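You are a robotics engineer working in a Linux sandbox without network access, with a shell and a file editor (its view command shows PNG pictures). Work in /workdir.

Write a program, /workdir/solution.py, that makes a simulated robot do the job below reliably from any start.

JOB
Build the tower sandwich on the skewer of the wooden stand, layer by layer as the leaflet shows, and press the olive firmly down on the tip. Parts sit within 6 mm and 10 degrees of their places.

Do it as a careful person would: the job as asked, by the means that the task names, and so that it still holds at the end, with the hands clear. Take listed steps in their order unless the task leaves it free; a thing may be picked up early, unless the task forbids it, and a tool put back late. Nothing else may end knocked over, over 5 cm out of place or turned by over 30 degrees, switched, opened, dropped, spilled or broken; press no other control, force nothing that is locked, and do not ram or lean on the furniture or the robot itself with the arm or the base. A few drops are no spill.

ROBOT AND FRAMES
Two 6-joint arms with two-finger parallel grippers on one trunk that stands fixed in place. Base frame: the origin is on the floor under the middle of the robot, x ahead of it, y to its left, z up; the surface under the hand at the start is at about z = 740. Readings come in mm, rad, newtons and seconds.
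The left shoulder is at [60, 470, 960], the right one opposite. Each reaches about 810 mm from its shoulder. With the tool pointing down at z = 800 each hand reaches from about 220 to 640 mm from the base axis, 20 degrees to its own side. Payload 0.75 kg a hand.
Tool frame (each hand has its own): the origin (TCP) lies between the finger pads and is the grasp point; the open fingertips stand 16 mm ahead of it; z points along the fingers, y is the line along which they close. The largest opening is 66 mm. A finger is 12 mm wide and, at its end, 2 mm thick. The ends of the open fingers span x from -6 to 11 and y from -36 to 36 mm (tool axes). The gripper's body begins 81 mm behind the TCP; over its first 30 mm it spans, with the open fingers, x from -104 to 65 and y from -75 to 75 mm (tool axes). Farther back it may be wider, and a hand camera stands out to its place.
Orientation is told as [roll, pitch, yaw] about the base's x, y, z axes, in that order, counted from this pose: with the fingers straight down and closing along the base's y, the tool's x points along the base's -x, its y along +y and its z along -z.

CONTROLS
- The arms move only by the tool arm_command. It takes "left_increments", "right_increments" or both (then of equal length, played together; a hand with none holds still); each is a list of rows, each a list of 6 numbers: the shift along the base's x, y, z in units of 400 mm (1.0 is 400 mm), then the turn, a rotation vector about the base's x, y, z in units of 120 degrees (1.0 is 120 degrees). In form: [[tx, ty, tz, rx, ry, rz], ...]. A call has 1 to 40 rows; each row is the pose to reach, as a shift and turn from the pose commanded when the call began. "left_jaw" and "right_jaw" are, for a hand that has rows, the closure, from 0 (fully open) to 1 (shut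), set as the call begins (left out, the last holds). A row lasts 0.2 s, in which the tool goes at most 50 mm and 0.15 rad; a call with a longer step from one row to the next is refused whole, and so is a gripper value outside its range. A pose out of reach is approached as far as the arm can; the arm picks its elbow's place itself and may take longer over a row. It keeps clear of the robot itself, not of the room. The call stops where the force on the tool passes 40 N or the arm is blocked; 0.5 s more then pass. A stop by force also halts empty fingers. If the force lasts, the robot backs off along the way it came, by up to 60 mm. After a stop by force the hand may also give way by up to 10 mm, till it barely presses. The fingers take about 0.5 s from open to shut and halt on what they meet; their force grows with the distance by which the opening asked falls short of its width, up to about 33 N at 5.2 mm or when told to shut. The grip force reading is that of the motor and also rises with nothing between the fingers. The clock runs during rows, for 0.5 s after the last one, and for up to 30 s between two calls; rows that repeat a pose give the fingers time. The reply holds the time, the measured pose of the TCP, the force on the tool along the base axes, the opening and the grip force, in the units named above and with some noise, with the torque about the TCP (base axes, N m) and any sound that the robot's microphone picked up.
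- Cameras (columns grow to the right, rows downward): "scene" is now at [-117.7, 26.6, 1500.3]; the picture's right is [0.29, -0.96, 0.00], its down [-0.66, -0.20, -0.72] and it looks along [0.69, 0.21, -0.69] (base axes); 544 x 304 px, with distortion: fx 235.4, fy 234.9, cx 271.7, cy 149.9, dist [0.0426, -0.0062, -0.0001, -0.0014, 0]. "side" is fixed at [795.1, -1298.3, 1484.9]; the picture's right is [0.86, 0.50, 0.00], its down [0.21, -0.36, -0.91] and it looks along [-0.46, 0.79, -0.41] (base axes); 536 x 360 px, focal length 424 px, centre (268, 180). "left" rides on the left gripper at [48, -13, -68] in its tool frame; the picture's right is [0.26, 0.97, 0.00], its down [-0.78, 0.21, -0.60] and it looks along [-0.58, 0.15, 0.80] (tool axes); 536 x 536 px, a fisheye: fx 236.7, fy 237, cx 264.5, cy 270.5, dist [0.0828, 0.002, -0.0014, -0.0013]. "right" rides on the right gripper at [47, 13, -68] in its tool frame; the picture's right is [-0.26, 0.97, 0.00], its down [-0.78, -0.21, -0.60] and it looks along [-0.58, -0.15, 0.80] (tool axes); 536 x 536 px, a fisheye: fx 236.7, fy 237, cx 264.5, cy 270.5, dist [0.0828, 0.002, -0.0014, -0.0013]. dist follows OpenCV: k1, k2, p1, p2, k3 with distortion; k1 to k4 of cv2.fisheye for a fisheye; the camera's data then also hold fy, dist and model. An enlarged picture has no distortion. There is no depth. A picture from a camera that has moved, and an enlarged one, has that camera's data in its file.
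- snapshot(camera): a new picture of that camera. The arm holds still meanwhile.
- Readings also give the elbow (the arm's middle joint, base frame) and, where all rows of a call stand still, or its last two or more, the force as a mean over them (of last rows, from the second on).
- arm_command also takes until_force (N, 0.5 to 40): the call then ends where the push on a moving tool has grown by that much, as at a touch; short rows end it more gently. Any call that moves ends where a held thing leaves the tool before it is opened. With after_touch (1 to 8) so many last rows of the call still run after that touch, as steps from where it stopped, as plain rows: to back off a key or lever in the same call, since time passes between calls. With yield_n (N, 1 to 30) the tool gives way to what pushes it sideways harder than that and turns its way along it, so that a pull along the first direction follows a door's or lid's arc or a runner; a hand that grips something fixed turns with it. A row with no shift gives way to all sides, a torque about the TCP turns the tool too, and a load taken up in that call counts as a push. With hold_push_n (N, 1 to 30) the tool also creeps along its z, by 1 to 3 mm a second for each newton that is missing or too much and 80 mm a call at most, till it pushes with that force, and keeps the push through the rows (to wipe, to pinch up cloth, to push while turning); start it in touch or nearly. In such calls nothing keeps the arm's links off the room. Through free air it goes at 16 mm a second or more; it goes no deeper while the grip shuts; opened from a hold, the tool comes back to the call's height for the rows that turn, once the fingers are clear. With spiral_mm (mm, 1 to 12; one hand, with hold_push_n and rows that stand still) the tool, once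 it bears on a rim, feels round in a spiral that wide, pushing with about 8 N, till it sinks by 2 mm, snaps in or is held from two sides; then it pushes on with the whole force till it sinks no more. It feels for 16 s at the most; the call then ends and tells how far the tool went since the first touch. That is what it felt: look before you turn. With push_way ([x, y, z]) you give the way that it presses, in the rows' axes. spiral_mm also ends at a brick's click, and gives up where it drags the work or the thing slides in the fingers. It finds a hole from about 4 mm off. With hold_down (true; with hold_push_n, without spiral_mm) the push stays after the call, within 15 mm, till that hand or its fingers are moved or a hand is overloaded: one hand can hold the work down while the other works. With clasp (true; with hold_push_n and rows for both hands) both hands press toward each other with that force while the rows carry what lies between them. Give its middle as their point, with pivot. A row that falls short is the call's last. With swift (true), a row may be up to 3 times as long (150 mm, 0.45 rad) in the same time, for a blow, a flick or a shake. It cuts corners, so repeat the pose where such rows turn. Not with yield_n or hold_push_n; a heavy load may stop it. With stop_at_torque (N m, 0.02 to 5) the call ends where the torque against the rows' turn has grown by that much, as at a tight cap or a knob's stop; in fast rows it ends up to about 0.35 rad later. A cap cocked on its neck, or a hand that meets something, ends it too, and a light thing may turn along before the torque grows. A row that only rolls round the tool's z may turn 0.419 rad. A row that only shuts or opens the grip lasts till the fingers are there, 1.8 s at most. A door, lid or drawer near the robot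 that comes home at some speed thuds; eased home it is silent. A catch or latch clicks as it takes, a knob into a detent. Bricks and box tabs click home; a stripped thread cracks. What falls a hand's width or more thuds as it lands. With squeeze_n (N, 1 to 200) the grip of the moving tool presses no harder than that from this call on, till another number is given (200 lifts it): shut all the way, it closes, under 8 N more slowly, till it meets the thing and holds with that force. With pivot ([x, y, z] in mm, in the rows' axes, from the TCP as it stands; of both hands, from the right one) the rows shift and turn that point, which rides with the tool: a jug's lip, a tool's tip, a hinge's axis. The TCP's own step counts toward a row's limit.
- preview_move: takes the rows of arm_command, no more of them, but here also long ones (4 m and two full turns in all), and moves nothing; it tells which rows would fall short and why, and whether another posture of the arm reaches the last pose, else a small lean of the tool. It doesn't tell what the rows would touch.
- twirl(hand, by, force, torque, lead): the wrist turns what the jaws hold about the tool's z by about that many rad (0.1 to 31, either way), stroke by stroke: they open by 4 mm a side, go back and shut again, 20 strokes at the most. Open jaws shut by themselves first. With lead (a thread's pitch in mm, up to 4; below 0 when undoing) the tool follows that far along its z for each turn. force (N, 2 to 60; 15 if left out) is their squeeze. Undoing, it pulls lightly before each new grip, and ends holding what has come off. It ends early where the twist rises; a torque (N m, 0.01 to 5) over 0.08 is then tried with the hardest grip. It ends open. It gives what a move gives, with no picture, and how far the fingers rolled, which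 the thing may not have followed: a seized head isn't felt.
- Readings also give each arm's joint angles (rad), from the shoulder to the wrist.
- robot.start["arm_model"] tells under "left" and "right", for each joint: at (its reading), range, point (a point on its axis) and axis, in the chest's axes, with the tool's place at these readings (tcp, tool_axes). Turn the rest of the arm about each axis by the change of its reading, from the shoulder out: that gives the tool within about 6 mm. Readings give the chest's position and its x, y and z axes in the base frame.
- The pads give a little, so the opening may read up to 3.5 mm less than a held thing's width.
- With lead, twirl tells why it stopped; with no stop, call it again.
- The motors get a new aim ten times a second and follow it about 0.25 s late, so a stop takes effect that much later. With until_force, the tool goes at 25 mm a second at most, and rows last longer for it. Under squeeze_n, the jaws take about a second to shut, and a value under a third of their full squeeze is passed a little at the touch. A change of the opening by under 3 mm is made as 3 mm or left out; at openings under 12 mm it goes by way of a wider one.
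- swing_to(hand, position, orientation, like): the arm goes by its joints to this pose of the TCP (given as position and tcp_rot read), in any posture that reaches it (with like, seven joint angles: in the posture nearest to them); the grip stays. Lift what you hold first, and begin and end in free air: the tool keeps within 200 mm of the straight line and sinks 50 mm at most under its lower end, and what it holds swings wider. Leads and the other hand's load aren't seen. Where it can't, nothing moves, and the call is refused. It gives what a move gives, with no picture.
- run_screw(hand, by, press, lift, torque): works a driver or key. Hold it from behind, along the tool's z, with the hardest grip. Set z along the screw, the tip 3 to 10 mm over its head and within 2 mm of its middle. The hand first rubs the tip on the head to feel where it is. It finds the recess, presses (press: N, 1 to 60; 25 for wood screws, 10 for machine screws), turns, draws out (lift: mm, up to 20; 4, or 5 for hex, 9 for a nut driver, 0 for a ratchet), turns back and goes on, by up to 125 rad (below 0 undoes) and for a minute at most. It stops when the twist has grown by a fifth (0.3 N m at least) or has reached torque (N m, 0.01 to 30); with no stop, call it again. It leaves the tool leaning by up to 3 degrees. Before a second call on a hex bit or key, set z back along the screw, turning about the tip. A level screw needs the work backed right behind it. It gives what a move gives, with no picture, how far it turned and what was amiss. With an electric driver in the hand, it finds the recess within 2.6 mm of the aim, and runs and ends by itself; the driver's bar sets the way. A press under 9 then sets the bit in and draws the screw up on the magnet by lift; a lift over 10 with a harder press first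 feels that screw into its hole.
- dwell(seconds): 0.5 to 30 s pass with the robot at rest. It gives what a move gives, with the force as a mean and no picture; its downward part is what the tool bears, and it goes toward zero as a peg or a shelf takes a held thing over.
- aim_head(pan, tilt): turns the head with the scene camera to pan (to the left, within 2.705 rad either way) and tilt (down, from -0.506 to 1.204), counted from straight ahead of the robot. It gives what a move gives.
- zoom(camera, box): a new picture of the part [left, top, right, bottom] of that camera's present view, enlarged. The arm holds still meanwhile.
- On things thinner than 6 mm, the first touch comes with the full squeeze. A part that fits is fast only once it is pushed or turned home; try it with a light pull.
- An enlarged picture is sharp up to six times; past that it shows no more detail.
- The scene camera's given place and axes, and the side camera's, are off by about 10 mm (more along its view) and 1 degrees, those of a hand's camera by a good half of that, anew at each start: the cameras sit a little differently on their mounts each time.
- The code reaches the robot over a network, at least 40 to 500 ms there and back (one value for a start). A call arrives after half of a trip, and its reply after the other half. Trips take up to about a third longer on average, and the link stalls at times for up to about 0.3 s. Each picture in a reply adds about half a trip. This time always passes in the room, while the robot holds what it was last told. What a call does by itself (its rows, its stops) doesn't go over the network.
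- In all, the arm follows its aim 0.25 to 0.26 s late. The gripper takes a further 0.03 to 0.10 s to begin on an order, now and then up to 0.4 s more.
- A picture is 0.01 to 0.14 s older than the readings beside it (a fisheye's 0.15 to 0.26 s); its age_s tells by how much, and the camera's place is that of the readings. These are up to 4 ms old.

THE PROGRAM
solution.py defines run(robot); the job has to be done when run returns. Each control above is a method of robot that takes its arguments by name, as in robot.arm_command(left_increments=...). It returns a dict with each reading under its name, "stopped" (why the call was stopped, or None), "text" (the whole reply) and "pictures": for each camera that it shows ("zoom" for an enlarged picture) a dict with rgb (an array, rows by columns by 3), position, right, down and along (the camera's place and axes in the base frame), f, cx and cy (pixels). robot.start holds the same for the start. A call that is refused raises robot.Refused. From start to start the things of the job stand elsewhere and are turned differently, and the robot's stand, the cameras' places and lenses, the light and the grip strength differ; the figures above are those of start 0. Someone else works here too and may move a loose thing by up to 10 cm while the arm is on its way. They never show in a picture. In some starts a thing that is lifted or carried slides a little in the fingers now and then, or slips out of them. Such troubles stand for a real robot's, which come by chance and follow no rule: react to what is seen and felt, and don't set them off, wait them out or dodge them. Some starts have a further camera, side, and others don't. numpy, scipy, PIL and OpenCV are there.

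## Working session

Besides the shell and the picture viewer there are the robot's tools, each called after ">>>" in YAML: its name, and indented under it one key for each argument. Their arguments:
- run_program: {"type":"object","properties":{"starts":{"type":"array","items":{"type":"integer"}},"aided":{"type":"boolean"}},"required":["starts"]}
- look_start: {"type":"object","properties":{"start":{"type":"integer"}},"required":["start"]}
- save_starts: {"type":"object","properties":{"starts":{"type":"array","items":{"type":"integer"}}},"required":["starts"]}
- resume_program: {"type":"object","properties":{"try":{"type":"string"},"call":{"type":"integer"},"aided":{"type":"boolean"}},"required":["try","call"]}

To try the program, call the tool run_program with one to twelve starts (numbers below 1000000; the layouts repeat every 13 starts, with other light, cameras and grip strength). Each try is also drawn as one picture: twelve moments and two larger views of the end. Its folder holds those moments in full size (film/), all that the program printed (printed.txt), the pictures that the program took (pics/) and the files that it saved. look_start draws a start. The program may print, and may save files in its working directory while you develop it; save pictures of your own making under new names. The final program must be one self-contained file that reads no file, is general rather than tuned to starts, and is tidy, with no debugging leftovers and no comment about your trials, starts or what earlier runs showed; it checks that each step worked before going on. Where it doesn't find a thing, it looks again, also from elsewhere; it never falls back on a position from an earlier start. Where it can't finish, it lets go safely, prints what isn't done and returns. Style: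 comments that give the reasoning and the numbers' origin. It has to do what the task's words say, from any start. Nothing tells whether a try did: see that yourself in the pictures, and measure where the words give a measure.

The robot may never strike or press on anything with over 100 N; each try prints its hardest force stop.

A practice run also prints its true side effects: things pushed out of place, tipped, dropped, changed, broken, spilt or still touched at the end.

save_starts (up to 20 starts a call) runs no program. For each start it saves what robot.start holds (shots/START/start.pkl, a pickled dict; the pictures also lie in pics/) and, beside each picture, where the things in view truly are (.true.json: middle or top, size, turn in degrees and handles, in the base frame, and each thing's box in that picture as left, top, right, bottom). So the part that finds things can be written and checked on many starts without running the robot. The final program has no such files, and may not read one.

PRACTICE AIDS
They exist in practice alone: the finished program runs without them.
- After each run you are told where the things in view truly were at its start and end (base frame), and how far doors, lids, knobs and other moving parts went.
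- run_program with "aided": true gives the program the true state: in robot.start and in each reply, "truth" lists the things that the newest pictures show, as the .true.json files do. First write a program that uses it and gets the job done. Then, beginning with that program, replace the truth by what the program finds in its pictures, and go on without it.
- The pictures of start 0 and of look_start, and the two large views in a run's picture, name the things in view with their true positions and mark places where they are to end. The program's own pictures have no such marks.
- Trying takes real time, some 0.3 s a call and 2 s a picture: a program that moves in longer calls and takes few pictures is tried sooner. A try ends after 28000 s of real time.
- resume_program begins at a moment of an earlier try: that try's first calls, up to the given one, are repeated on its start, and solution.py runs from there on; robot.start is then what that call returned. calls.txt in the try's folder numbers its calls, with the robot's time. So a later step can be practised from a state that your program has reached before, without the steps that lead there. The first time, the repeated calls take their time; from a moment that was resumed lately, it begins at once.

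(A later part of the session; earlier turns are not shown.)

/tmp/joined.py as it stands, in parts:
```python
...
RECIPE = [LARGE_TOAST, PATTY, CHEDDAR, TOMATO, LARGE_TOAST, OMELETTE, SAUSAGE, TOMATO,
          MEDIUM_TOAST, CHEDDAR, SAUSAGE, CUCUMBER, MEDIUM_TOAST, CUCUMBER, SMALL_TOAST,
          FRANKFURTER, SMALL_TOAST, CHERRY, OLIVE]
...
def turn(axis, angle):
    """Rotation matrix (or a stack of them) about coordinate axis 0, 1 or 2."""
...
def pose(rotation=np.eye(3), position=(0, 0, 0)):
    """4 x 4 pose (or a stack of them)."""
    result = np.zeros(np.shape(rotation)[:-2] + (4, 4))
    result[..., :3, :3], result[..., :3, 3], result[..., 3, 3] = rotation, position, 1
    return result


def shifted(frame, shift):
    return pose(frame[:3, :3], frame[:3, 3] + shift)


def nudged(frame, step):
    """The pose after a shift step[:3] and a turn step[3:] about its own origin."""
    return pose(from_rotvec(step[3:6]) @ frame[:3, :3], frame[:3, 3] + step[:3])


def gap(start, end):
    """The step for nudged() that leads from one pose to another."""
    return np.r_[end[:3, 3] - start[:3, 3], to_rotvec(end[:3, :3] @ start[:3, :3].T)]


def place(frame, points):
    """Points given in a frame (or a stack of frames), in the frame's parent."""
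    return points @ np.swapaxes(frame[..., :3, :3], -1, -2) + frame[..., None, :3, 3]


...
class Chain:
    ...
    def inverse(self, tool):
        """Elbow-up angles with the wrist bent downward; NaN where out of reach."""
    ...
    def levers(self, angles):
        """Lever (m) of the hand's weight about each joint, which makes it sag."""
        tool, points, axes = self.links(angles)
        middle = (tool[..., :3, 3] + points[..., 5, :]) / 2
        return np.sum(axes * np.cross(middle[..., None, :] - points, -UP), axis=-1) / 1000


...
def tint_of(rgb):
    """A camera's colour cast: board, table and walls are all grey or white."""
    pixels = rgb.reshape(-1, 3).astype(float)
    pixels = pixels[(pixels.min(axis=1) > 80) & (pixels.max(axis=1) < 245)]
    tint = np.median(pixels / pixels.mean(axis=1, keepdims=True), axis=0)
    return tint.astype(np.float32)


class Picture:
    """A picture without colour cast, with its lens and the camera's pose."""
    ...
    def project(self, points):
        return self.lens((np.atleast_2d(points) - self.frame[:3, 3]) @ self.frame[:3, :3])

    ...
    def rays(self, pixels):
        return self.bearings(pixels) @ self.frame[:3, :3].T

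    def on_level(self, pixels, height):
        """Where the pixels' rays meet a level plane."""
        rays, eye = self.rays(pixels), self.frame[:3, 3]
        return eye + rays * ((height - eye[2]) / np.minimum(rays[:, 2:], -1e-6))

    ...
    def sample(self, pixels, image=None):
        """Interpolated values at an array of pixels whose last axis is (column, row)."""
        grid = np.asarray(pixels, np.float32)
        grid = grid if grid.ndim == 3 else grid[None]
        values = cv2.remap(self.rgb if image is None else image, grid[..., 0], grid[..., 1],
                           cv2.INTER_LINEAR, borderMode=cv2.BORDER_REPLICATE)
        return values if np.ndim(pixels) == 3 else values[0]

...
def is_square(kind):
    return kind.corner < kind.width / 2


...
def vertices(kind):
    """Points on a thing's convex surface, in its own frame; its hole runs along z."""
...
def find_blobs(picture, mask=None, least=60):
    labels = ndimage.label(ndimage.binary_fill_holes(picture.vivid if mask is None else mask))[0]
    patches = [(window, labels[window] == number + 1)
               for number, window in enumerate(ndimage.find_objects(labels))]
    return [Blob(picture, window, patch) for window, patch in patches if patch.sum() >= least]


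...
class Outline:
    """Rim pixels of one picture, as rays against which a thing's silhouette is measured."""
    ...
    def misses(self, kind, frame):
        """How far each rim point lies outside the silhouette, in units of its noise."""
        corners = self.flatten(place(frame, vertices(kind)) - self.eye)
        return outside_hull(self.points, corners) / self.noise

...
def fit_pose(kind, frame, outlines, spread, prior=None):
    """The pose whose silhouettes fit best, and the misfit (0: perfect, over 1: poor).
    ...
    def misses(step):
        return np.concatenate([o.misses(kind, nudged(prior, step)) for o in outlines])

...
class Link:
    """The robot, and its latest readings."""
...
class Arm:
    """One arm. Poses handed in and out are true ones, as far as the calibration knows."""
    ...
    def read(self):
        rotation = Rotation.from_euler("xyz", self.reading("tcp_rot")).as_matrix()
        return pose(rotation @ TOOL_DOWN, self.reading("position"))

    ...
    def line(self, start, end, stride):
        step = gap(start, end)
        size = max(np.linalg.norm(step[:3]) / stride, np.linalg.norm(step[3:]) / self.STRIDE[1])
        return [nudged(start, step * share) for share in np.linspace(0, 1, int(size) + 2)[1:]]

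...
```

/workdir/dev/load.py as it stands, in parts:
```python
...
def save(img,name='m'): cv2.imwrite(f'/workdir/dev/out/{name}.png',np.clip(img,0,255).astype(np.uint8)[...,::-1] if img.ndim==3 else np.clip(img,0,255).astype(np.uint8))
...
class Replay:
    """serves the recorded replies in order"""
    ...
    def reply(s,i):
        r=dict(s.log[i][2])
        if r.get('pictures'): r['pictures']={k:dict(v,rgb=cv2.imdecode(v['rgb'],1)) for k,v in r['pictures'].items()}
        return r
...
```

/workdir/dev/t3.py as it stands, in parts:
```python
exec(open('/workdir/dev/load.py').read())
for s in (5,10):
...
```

View /workdir/dev/out/m.png

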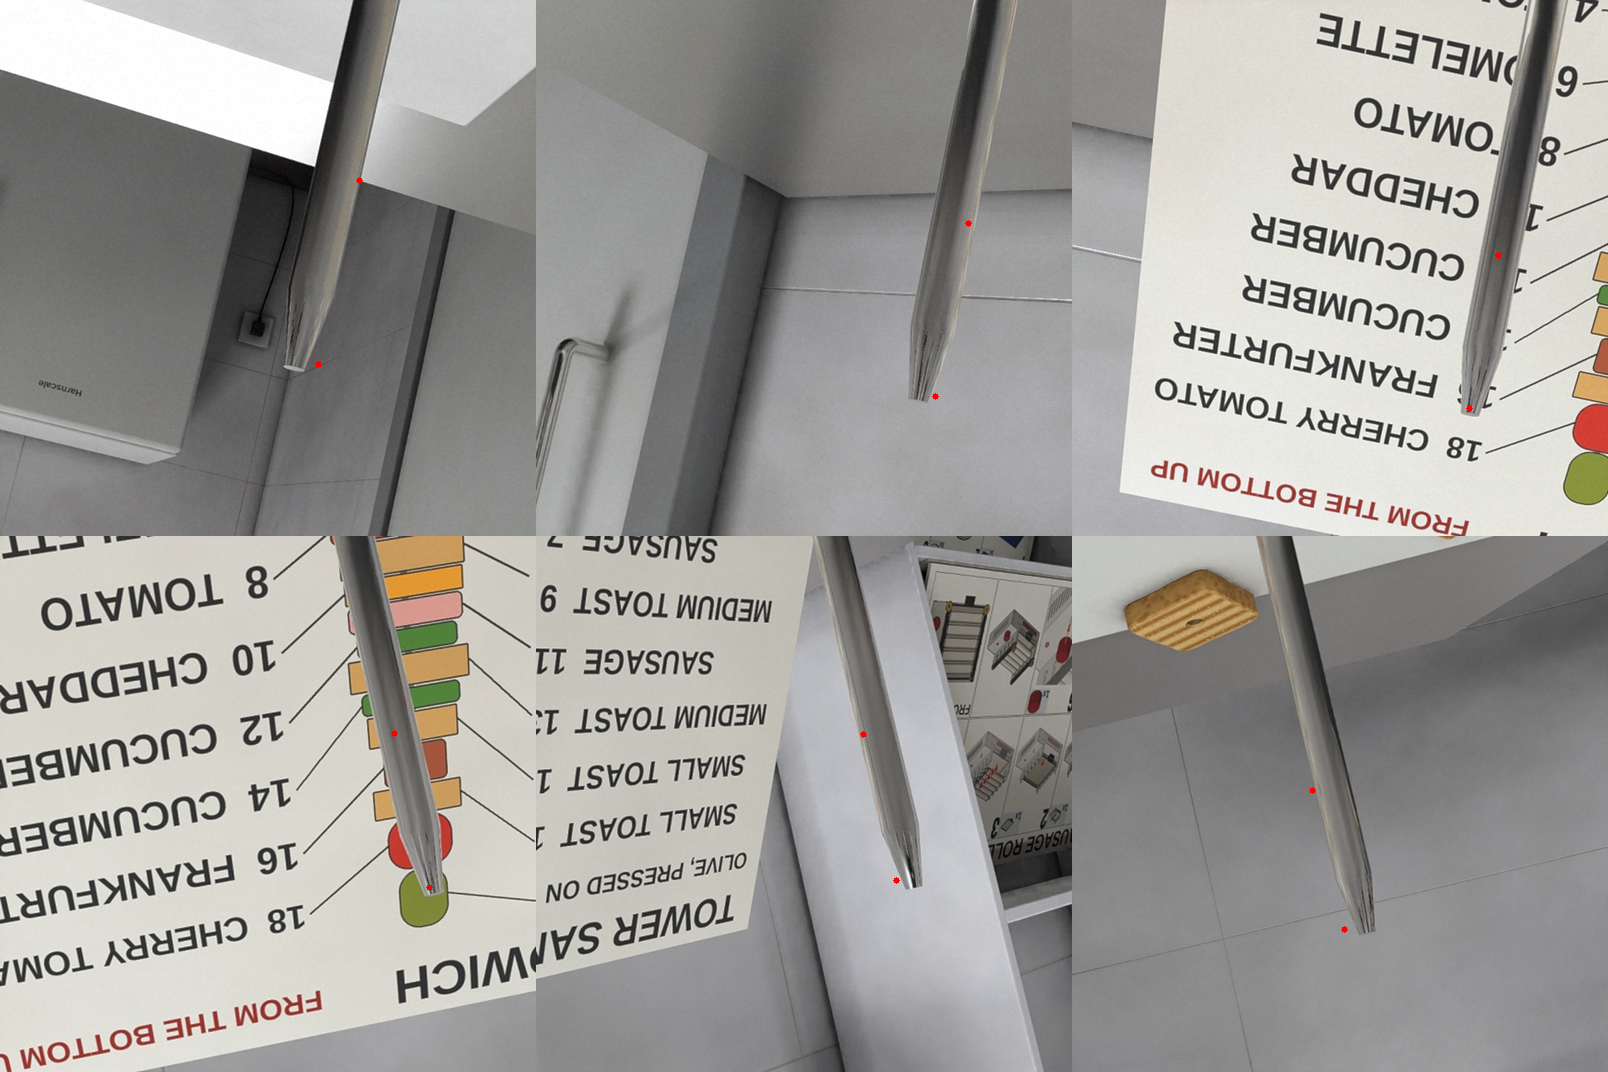

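View /workdir/dev/out/h.png

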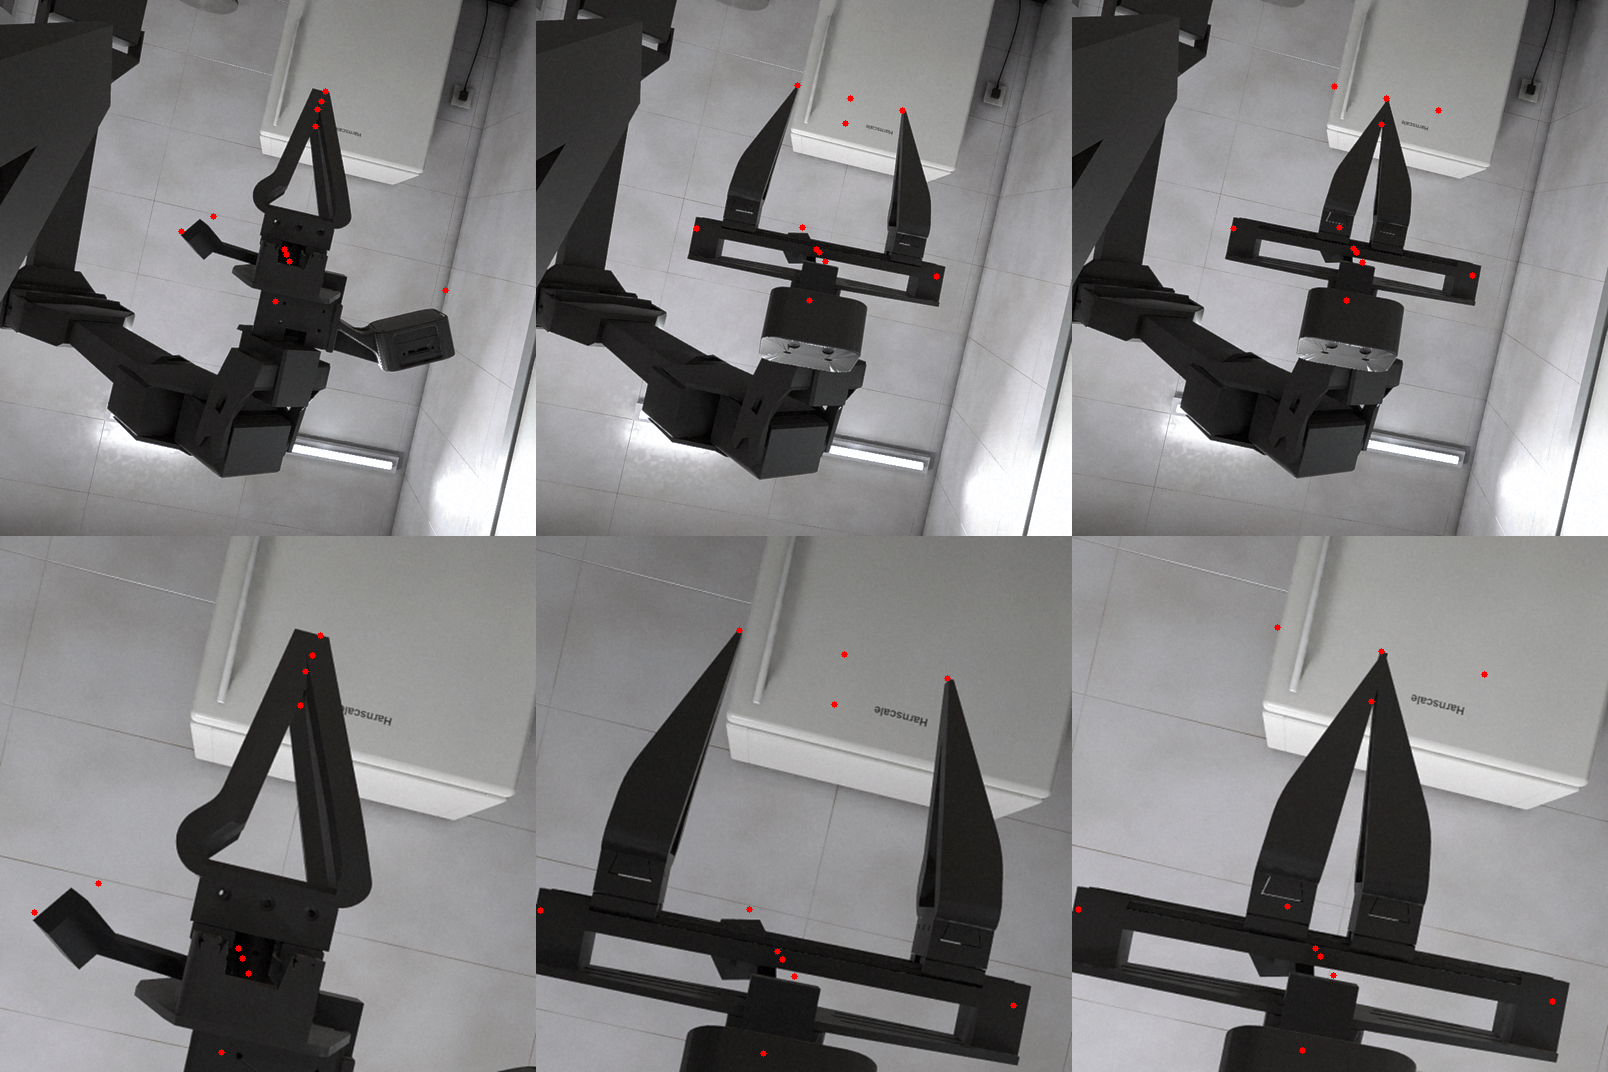

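```bash
cd /workdir && cat > dev/t4.py <<'E'
exec(open('/workdir/dev/load.py').read())
rp=Replay('006_start3'); shots=pickle.load(open('/workdir/runs/006_start3/shots.pkl','rb'))
tints={n:tint_of(d['rgb']) for n,d in rp.start['pictures'].items()}
PP={}
for name,fr,i,side,cam in shots:
    r=rp.reply(i); P=Picture(r['pictures']['zoom'],tints[side]); P.frame=cam; PP[i]=(P,fr)
tips={112:(294,369),114:(918-536,401),116:(1470-1072,415),119:(433,893-536),121:(913-536,888-536),123:(1367-1072,933-536)}
for grp in([112,114,116],[119,121,123],list(tips)):
    A=np.zeros((3,3));b=np.zeros(3)
    for i in grp:
        P=PP[i][0]; d=P.rays(np.array([tips[i]],float))[0]; M=np.eye(3)-np.outer(d,d); A+=M;b+=M@P.frame[:3,3]
    x=np.linalg.solve(A,b); print(x,[np.round(np.linalg.norm(np.cross(PP[i][0].rays(np.array([tips[i]],float))[0],x-PP[i][0].frame[:3,3])),2) for i in grp])
# orthophotos of the hand with a grid
def ortho(i,ax,plane,ur,vr,s):
    P,fr=PP[i]; u,v=np.meshgrid(np.arange(*ur,1/s),np.arange(*vr,1/s)); pts=np.zeros(u.shape+(3,)); pts[...,ax]=u; pts[...,2]=v; pts[...,1-ax]=plane
    im=P.sample(P.project(place(fr,pts.reshape(-1,3))).reshape(*u.shape,2)); im=255*(im/255)**.6; im=np.ascontiguousarray(im)
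    st=10 if s>4 else 20
    for a in range(ur[0],ur[1],st):
        cv2.line(im,(int((a-ur[0])*s),0),(int((a-ur[0])*s),9999),(255,255,0) if a else (255,0,0),1); cv2.putText(im,str(a),(int((a-ur[0])*s)+2,12),0,.4,(0,0,255))
    for a in range(vr[0],vr[1],st):
        cv2.line(im,(0,int((a-vr[0])*s)),(9999,int((a-vr[0])*s)),(255,255,0) if a else (255,0,0),1); cv2.putText(im,str(a),(2,int((a-vr[0])*s)+12),0,.4,(0,0,255))
    return im
a=ortho(128,0,35,(-40,40),(-90,30),7); b=ortho(131,1,0,(-20,70),(-90,30),7); c=ortho(134,1,0,(-30,30),(-90,30),7)
save(np.hstack([a,b,c]),'m')
a=ortho(127,0,0,(-120,100),(-240,40),3); b=ortho(130,1,0,(-100,100),(-240,40),3)
save(np.hstack([a,b]),'h')
E
python3 dev/t4.py
```

```text
[449.51  93.73 998.15] [np.float64(0.14), np.float64(0.21), np.float64(0.17)]
[449.15  93.36 998.24] [np.float64(0.16), np.float64(0.21), np.float64(0.06)]
[449.39  93.66 998.18] [np.float64(0.28), np.float64(0.11), np.float64(0.2), np.float64(0.19), np.float64(0.26), np.float64(0.27)]
```

View /workdir/dev/out/m.png

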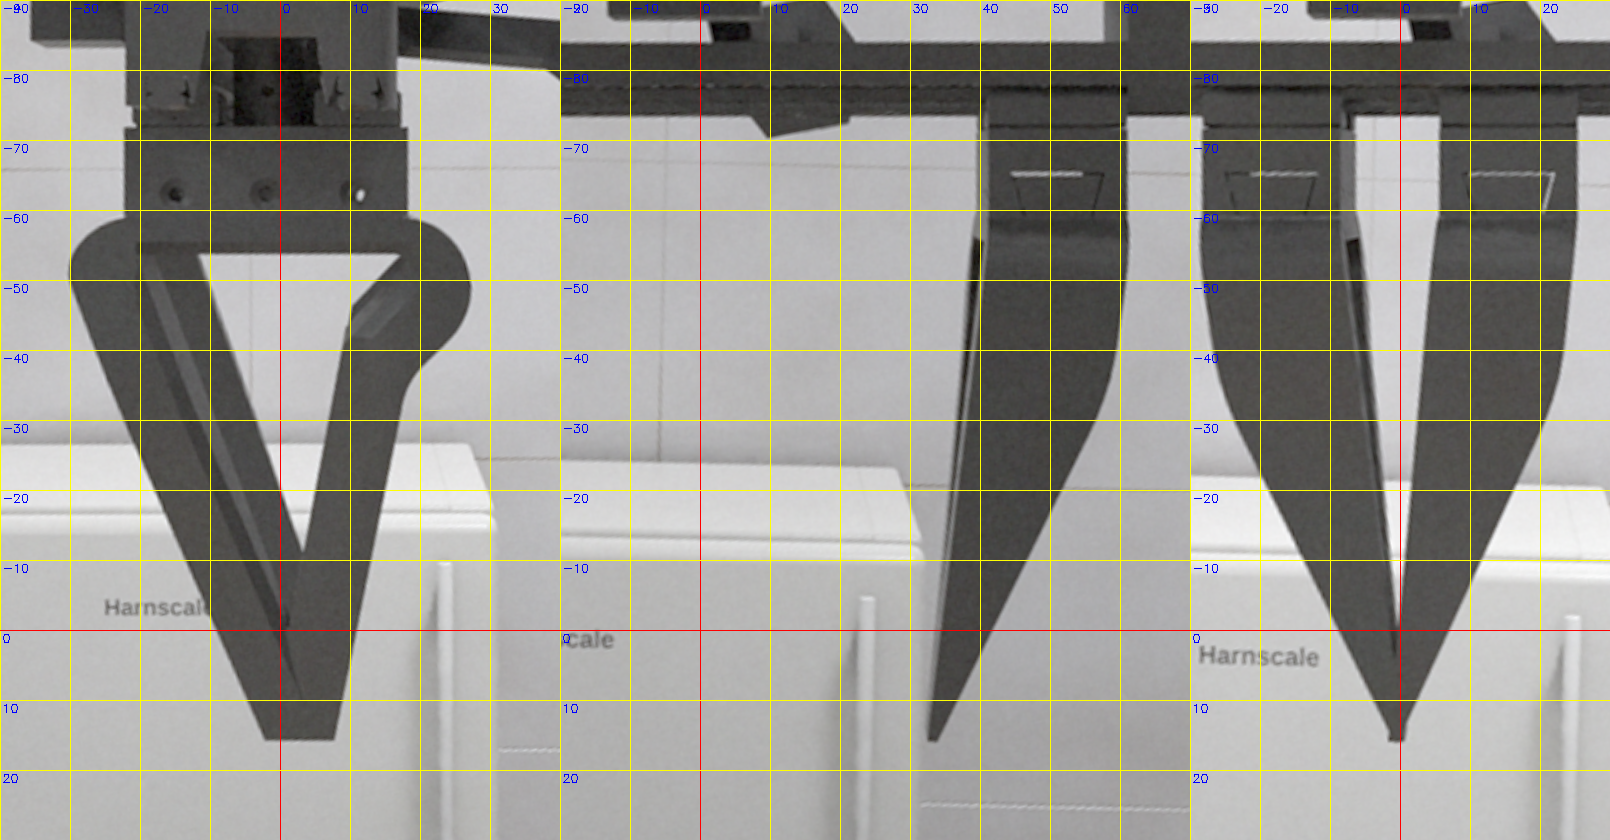

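View /workdir/dev/out/h.png

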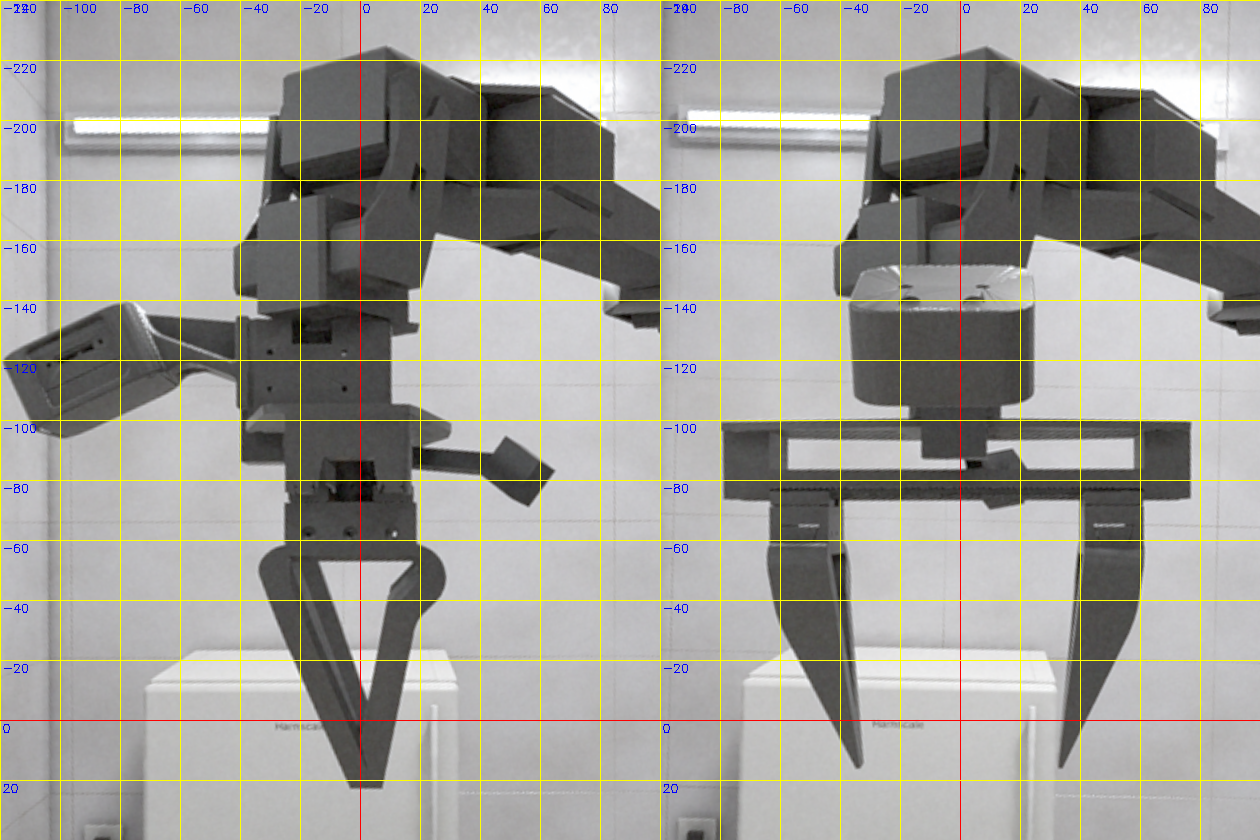

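```bash
cd /workdir
cat > dev/t5.py <<'E'
exec(open('/workdir/dev/load.py').read())
rp=Replay('006_start3'); shots=pickle.load(open('/workdir/runs/006_start3/shots.pkl','rb'))
tints={n:tint_of(d['rgb']) for n,d in rp.start['pictures'].items()}
from collections import defaultdict
G=defaultdict(list)
for name,fr,i,side,cam in shots:
    if name in('tip','hand'): continue
    r=rp.reply(i); P=Picture(r['pictures']['zoom'],tints[side]); P.frame=cam; G[name].append((P,fr))
ims=[]
for name,L in G.items():
    kind=[k for k in RECIPE if k.name==name][0]; fr=shifted(L[0][1],[0,0,2]); outs=[];bl=[]
    for P,_ in L:
        c=P.project(fr[:3,3])[0]; b=min(find_blobs(P,least=3000),key=lambda b:np.linalg.norm(b.middle-c)); outs.append(Outline(P,b.rim,fr[:3,3])); bl.append(b)
    fr,mf=fit_pose(kind,fr,outs,[20,20,5,.1,.1,1])
    yaw=np.arctan2(fr[1,0],fr[0,0])
    def mk(x): return kind._replace(width=x[4],height=x[5],corner=abs(x[6]) if is_square(kind) else x[4]/2,bevel=(abs(x[7]),abs(x[8]))),pose(turn(2,x[3]),x[:3])
    x0=np.r_[fr[:3,3],yaw,kind.width,kind.height,kind.corner,kind.bevel]
    def res(x):
        k,f=mk(x); return np.r_[np.concatenate([o.misses(k,f) for o in outs]),(x-x0)/[9,9,3,1,3,.3 if name!='olive' else 5,3,2,2],(x[2]-x[5]/2-752)/(.1 if len(L)==1 else 1)]
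    s=least_squares(res,x0,loss='soft_l1',diff_step=None,x_scale=[1,1,1,.03,1,1,1,1,1]); k,f=mk(s.x)
    print(name,'misfit0 %.2f'%mf,s.x,'bottom %.1f'%(s.x[2]-s.x[5]/2),'rms',[round(float(np.sqrt(np.mean(o.misses(k,f)**2)))*o.noise,2) for o in outs],'holes',[(P.on_level(b.hole,s.x[2]+s.x[5]/2)[0]-s.x[:3])[:2] if b.hole is not None else None for (P,_),b in zip(L,bl)])
    for (P,_),b in list(zip(L,bl))[:2]:
        im=P.rgb.copy(); h=cv2.convexHull(P.project(place(f,vertices(k))).astype(np.float32)); cv2.polylines(im,[(h*16).astype(np.int32)],True,(0,0,255),1,cv2.LINE_AA,4)
        for p in b.rim: cv2.circle(im,tuple(np.round(p).astype(int).tolist()),2,(0,255,0),-1)
        ims.append(im[68:468,68:468])
while len(ims)%4: ims.append(ims[0]*0)
save(np.vstack([np.hstack(ims[i:i+4]) for i in range(0,len(ims),4)]))
E
python3 dev/t5.py
```

```text
large toast misfit0 0.84 [574.89 340.62 759.22   1.35  54.17  12.05   6.72   1.5    0.06] bottom 753.2 rms [np.float64(0.31), np.float64(0.33), np.float64(0.34)] holes [array([-0.43,  0.13]), array([-1.12, -1.39]), array([-0.02, -0.15])]
olive misfit0 0.18 [582.23  78.44 765.48   0.02  19.42  26.95   9.5    6.68  13.95] bottom 752.0 rms [np.float64(0.15)] holes [None]
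tomato misfit0 0.67 [ 554.2  -214.42  758.07   -0.01   49.41    8.69   25.      0.58    0.81] bottom 753.7 rms [np.float64(0.37), np.float64(0.34), np.float64(0.37)] holes [array([-0.31, -0.69]), array([-1.01, -2.11]), array([-1.01, -1.13])]
cheddar misfit0 0.22 [542.27 -74.57 756.51   1.19  44.18   9.01   3.23   1.46   0.5 ] bottom 752.0 rms [np.float64(0.15)] holes [array([-0.66, -1.93])]
chicken patty misfit0 0.75 [536.79 220.82 759.55   0.03  53.51  13.    27.     6.59   2.42] bottom 753.1 rms [np.float64(0.45), np.float64(0.23), np.float64(0.27)] holes [array([-0.62, -0.07]), array([-2.04, -0.68]), array([-0.34, -0.56])]
medium toast misfit0 0.60 [473.14 354.58 758.68   1.09  44.88  12.4    5.56   1.71   0.53] bottom 752.5 rms [np.float64(0.25), np.float64(0.3), np.float64(0.27)] holes [array([-0.61, -0.07]), array([-1.72, -0.76]), array([-0.  ,  0.17])]
sausage misfit0 1.25 [ 454.96 -259.41  758.22    0.05   41.18    9.46   21.      0.19   -1.14] bottom 753.5 rms [np.float64(1.18), np.float64(0.46), np.float64(2.06)] holes [array([-0.52, -0.59]), array([-1.25, -1.42]), array([-0.57, -0.42])]
cucumber misfit0 0.61 [ 387.69 -236.73  757.73    0.17   36.57    8.97   18.5     1.38   -0.58] bottom 753.2 rms [np.float64(0.42), np.float64(0.25), np.float64(0.39)] holes [array([-0.63, -0.52]), array([ -7.03, -18.34]), array([-0.6 , -0.38])]
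small toast misfit0 0.62 [363.27 472.07 758.92   0.72  33.79  11.96   3.97   0.93   0.22] bottom 752.9 rms [np.float64(0.23), np.float64(0.25), np.float64(0.27)] holes [array([-0.5 , -0.52]), array([-1.24, -1.24]), array([ 0.11, -0.21])]
```

View /workdir/dev/out/m.png

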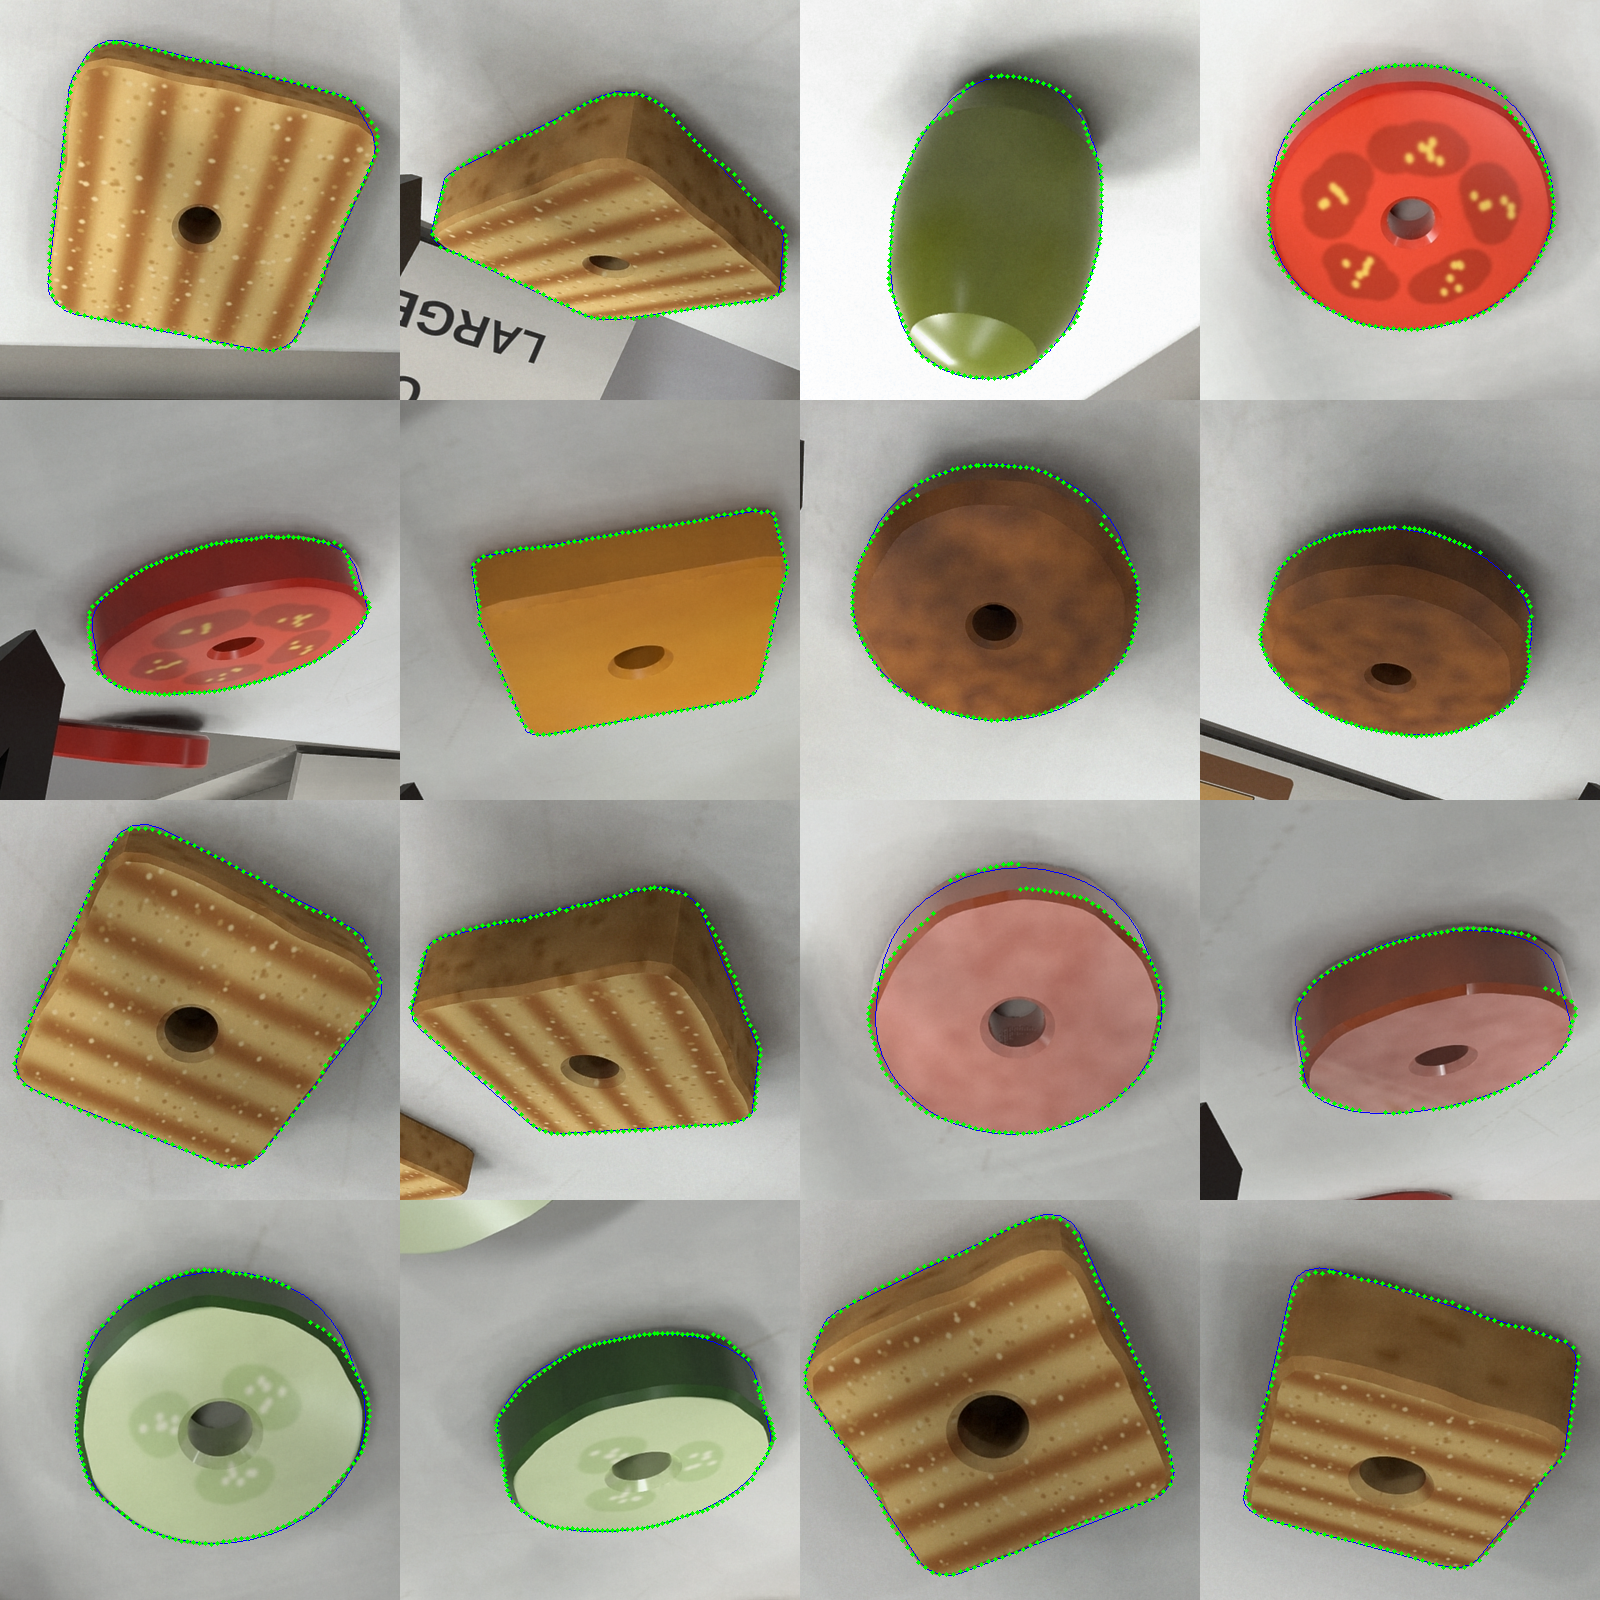

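```bash
cd /workdir && ls runs/*/ | grep -v png | head -40; cat > dev/t6.py <<'E'
exec(open('/workdir/dev/load.py').read())
def lagdata(run):
    rp=Replay(run); link=Link(rp); arms={s:Arm(link,s) for s in('left','right')}; out=[]
    prev={s:arms[s].angles for s in arms}
    for i,(name,kw,r) in enumerate(rp.log):
        link.readings=r
        if name!='arm_command': continue
        for s,a in arms.items():
            rows=kw.get(s+'_increments')
            if not rows: continue
            rows=np.array(rows)*([400]*3+[np.radians(120)]*3)
            aims=np.array([nudged(a.aim,x) for x in rows]); qa=a.chain.inverse(np.r_[a.aim[None],aims]); a.aim=aims[-1]
            if r['stopped']: a.aim=a.read; continue
            # play operator to find the last direction
            rest=0
            while rest<len(rows)-1 and np.allclose(rows[-1],rows[-2-rest]): rest+=1
            d=np.zeros(6)
            for j in range(6):
                t=qa[:,j]; k=np.flatnonzero(np.abs(t-t[-1])>.05)
                if len(k):
                    seg=t[k[-1]:]; sg=np.sign(t[-1]-t[k[-1]])
                    if np.all(np.diff(seg)*sg>-1e-4): d[j]=sg
            out.append((s,i,rest,a.angles-qa[-1],d,a.chain.levers(a.angles)))
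    return out
if __name__=='__main__':
  for run in sys.argv[1:]:
    D=lagdata(run)
    for s in('left','right'):
        for j in range(6):
            R=[(e[j],d[j],l[j]) for ss,i,rest,e,d,l in D if ss==s and d[j] and rest>=2]
            R=np.array(R); A=np.c_[np.ones(len(R)),R[:,1],R[:,2],R[:,1]*np.abs(R[:,2])] if 0<j<5 else np.c_[np.ones(len(R)),R[:,1]]
            x=np.linalg.lstsq(A,R[:,0],rcond=None)[0]; print(run,s,j,len(R),x*1000,'rms %.2f'%(1000*np.std(A@x-R[:,0])),'up %.1f down %.1f'%(1000*np.median(R[R[:,1]>0,0]),1000*np.median(R[R[:,1]<0,0])))
E
python3 dev/t6.py 006_start3
```

```text
runs/002_start0/:
calls.txt
film
pics
printed.txt
solution.py

runs/003_start0/:
calls.txt
film
log.pkl
pics
printed.txt
solution.py

runs/004_start0/:
calls.txt
film
log.pkl
m.pkl
pics
printed.txt
solution.py

runs/005_start10/:
calls.txt
film
log.pkl
pics
printed.txt
solution.py

runs/005_start5/:
calls.txt
film
log.pkl
pics
printed.txt
solution.py

006_start3 left 0 27 [ 9.51 -0.19] rms 6.47 up 8.2 down 10.1
006_start3 left 1 28 [ 43.57  -3.46 101.99 -26.05] rms 13.76 up -13.0 down 17.0
006_start3 left 2 27 [ -18.83   51.55   63.88 -185.99] rms 23.16 up -1.8 down 16.1
006_start3 left 3 26 [ -7.53 -17.67  71.88 312.41] rms 31.95 up -18.8 down -9.6
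006_start3 left 4 29 [ 16.    -6.37 232.02 255.04] rms 23.93 up -1.8 down 14.0
006_start3 left 5 28 [ 12.25 -12.41] rms 29.40 up 9.3 down 18.5
006_start3 right 0 23 [-6.13 -1.99] rms 6.52 up -6.5 down -4.0
006_start3 right 1 25 [ 31.24  17.27  91.03 -77.6 ] rms 12.59 up -18.4 down 11.3
006_start3 right 2 25 [ 13.02  -4.48 -49.94  -9.76] rms 21.94 up -8.9 down 8.1
006_start3 right 3 22 [-11.15 -20.37 284.85 354.61] rms 44.63 up -18.1 down 8.2
006_start3 right 4 26 [  15.82   -0.99  -29.42 -128.42] rms 21.25 up 16.4 down 22.0
006_start3 right 5 26 [4.65 0.03] rms 42.30 up -10.0 down -5.8
```

```bash
cd /workdir && cat > dev/t7.py <<'E'
__name__='x'
exec(open('/workdir/dev/t6.py').read())
for s,i,rest,e,d,l in lagdata('006_start3'):
    if s=='left': print(i,rest,np.round(e*1000,1),d)
rp=Replay('006_start3'); print(rp.log[16][2]['text'])
E
python3 dev/t7.py
```

```text
0 0 [ 1.2 10.3  2.1 -0.4  1.   1.2] [ 0.  0. -1.  0.  1.  0.]
2 0 [ 21.5 -23.5 -32.  -26.4  29.9  19.3] [ 1.  1.  1. -1. -1.  1.]
13 3 [ 12.7  12.8   5.5 -19.   12.8  13.5] [-1. -1. -1.  1. -1. -1.]
15 3 [  6.5  17.   21.4  -5.5 -10.8   6.6] [-1. -1. -1. -1.  1. -1.]
17 3 [  8.6   8.8  15.1 -25.6  14.   14.9] [-1. -1. -1.  0. -1.  1.]
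19 3 [ 10.6 -33.8  -7.6 -19.4  33.   16.2] [ 0.  1.  1. -1. -1.  1.]
21 3 [  2.9   5.4 -22.2 -18.6  48.1  16.8] [ 1. -1.  1.  1. -1. -1.]
23 3 [ 17.6 -14.5 -25.2 -17.6  51.9  25.9] [ 1.  1.  1. -1. -1. -1.]
25 3 [ 15.5  31.4  -6.  -42.1  26.4  49.8] [-1. -1.  1.  1. -1. -1.]
27 3 [ 13.5  25.8  -2.2 -50.   -1.2  66.3] [-1.  1.  1.  1. -1. -1.]
29 3 [-5.6 30.4 17.1  8.1 -0.5  9.4] [ 1. -1. -1. -1.  1. -1.]
31 3 [  9.   16.5  30.2  -5.2 -17.4   9.3] [-1. -1. -1.  1. -1.  1.]
33 3 [  8.2 -35.5 -76.  -13.8  63.   13.7] [ 1. -1. -1. -1.  1.  1.]
35 3 [ 28.8   7.7 -16.3 117.6  57.  -99.4] [ 1.  1.  1. -1. -1.  1.]
37 0 [ 32.5 -20.5 -13.  -39.4  19.9  37.3] [ 1.  1. -1.  1.  1. -1.]
63 3 [ 11.2  17.   23.7 -24.7   3.7  22.9] [-1. -1. -1.  1. -1. -1.]
65 3 [  6.2 -13.   19.8  15.1 -10.8  -4. ] [-1.  1.  1.  1. -1. -1.]
67 3 [  4.7  -5.4 -18.9 -17.2  34.2  16.1] [ 1. -1. -1. -1.  1.  1.]
69 3 [ 12.4  -2.4 -20.5   3.   47.3  -5.1] [-1. -1.  1. -1. -1.  1.]
79 3 [ 12.  -23.2  15.4 -26.7  -3.2  24.8] [ 0.  1.  1.  1.  1. -1.]
81 3 [  3.4  23.8  21.5  16.6 -10.5 -11.1] [-1. -1.  1.  1. -1. -1.]
83 3 [  2.6  32.   53.2  -2.2 -28.7   6.9] [ 1. -1.  1.  0. -1.  1.]
85 3 [ 10.  -11.2   7.  -26.7  13.4  20. ] [ 1.  1.  1.  1. -1.  1.]
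87 3 [ 6.5  6.8 17.1 11.5 -9.1  1.4] [-1.  0.  1.  1. -1. -1.]
89 3 [  3.8  19.9  13.2 -18.1   8.4   6.5] [ 1. -1.  0. -1. -1.  1.]
103 3 [ 16.4   3.5  -0.  -29.7  28.3  43.5] [ 1.  1.  1.  0. -1.  0.]
105 3 [ 3.2 45.1 11.2 -4.  -0.9 23.6] [-1. -1.  1.  1. -1. -1.]
107 3 [ 13.2  28.7   3.  -16.4  15.5  17.1] [ 1. -1.  0. -1. -1.  1.]
109 0 [ 12.2 -21.5 -11.6 -20.7  16.   11.6] [ 1.  1. -1. -1.  1.  1.]
111 3 [11.4 -3.1 -7.   5.  41.6 -7.5] [-1. -1. -1. -1. -1.  1.]
113 3 [ 15.6 -17.2  -1.8 -96.7  18.7 105.5] [-1.  1.  1.  1. -1. -1.]
115 3 [  5.7  18.9  21.  -13.4 -17.4  18.5] [-1. -1. -1.  1.  1. -1.]
117 0 [ 16.2 -21.5 -30.6 -20.7  18.   17.6] [ 1.  1.  1. -1.  1.  1.]
125 3 [ 14.    0.1 -25.1   1.4  45.6 -10.8] [-1. -1.  1. -1. -1.  1.]
taken
```

```bash
cd /workdir && cat > dev/t7.py <<'E'
exec(open('/workdir/dev/load.py').read())
rp=Replay(sys.argv[1]); link=Link(rp); arms={s:Arm(link,s) for s in('left','right')}
for i,(name,kw,r) in enumerate(rp.log[:int(sys.argv[2])]):
    link.readings=r
    n=0;mx=0
    for s,a in arms.items():
        rows=kw.get(s+'_increments')
        if rows: n=(s,len(rows)); mx=np.abs(rows).max(axis=0); rows=np.array(rows)*([400]*3+[np.radians(120)]*3); a.aim=nudged(a.aim,rows[-1])
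    if 'left_position' in r: print(i,name,n,r['clock'],*[np.round(gap(a.aim,a.read)*[1,1,1,1e3,1e3,1e3],1) for a in arms.values()],r['text'][:60].replace('\n',' '))
E
python3 dev/t7.py 006_start3 40
```

```text
0 arm_command ('left', 2) 1.4 [-0.8  1.6  3.7 -6.  -3.   0. ] [-0.2  0.2  0.2  2.   2.  -0. ] clock: 1.4 left_position: [278.7, 79.9, 1093.7] left_tcp_rot
1 arm_command ('right', 1) 2.4 [-0.6  1.3  4.  -6.  -2.   0. ] [-0.5 -0.8  1.4  5.  -0.  -0. ] clock: 2.4 left_position: [278.9, 79.6, 1094.0] left_tcp_rot
2 arm_command ('left', 19) 6.9 [  2.6   0.7   4.  -24.9  11.9  -3.5] [-0.1 -0.6  3.   7.  -1.  -0. ] clock: 6.9 left_position: [302.6, 520.7, 1124.0] left_tcp_ro
3 arm_command ('right', 17) 11.0 [  1.4   1.5   2.7 -26.8  13.9  -3.1] [ 1.9  0.7  2.2 20.1 21.   4. ] clock: 11.0 left_position: [301.4, 521.5, 1122.7] left_tcp_r
4 aim_head 0 12.3 [  1.3   1.5   2.5 -26.8  13.9  -3.1] [ 1.1 -0.3  1.9 20.1 18.   4. ] clock: 12.3 left_position: [301.3, 521.5, 1122.5] left_tcp_r
5 dwell 0 13.5 [  1.3   1.5   2.5 -26.8  11.9  -3.1] [ 1.1 -0.3  1.8 20.1 18.   4. ] clock: 13.5 left_position: [301.3, 521.5, 1122.5] left_tcp_r
13 arm_command ('left', 14) 21.2 [ -3.8   3.1   2.5 -14.4  14.7   2.6] [ 0.7 -0.3  1.5 20.2 18.   2. ] clock: 21.2 left_position: [400.4, 313.8, 1018.1] left_tcp_r
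15 arm_command ('left', 9) 24.1 [-1.4  3.2  2.  -9.4 -4.7  2.3] [ 0.6 -0.3  1.5 20.1 17.   2. ] clock: 24.1 left_position: [455.3, 245.4, 1037.9] left_tcp_r
17 arm_command ('left', 25) 30.2 [-1.8  4.  -1.7  6.5 26.2 -9.7] [ 0.8 -0.4  2.  20.1 15.   2.1] clock: 30.2 left_position: [387.5, -80.5, 1015.8] left_tcp_r
19 arm_command ('left', 10) 33.3 [ -0.2   4.4 -19.4  38.7  38.4  -8.5] [ 0.7 -0.4  2.1 20.1 15.   2.1] clock: 33.3 left_position: [311.3, -71.1, 910.6] left_tcp_ro
21 arm_command ('left', 24) 39.2 [-2.4  1.2  7.2  7.5 24.6  7.7] [ 0.5 -0.2  2.1 20.1 15.   2.1] clock: 39.2 left_position: [370.2, 246.0, 900.9] left_tcp_ro
23 arm_command ('left', 19) 44.1 [ -1.    0.4   1.5 -12.5  31.6 -16.5] [ 0.4 -0.1  2.1 20.1 14.   2.1] clock: 44.1 left_position: [372.9, 394.4, 976.5] left_tcp_ro
25 arm_command ('left', 13) 47.8 [ -1.1   1.3   9.1 -16.9   0.6  -2.1] [ 0.3  0.   2.2 20.1 14.   4.1] clock: 47.8 left_position: [312.6, 308.8, 916.3] left_tcp_ro
27 arm_command ('left', 14) 51.7 [-0.1  1.7  4.3 -6.2  4.  -5.8] [ 0.1  0.2  2.  20.1 14.   4.1] clock: 51.7 left_position: [261.5, 290.4, 907.4] left_tcp_ro
29 arm_command ('left', 14) 55.6 [ -2.6   2.3   5.8  -1.2 -10.9 -17.1] [ 0.1  0.2  2.1 20.1 12.   5.1] clock: 55.6 left_position: [345.7, 298.2, 906.0] left_tcp_ro
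31 arm_command ('left', 17) 60.2 [ 1.   7.2 -1.3  5.6  8.4 -5.1] [ 0.   0.3  2.2 20.1 12.   5.1] clock: 60.2 left_position: [294.6, -53.6, 884.6] left_tcp_ro
33 arm_command ('left', 31) 67.5 [  0.6   0.1   3.8 -14.   26.6   2.9] [-0.1  0.4  2.4 20.1 10.   4.1] clock: 67.5 left_position: [543.5, 413.0, 1034.2] left_tcp_r
35 arm_command ('left', 23) 73.1 [ -1.9   0.4   3.6 -24.7  24.9 -17.7] [-0.3  0.2  2.5 20.1 10.   4.1] clock: 73.1 left_position: [352.6, 396.0, 858.5] left_tcp_ro
37 arm_command ('left', 18) 77.8 [  1.6   0.5  -1.  -33.5  13.  -13.1] [-0.4  0.3  2.6 20.1 10.   4.1] clock: 77.8 left_position: [301.6, 520.5, 1119.0] left_tcp_r
38 arm_command ('right', 14) 81.4 [  0.8   1.3   0.6 -31.6  14.   -9.5] [-1.1 -2.6  8.  12.  17.9  3.3] clock: 81.4 left_position: [300.8, 521.3, 1120.6] left_tcp_r
```

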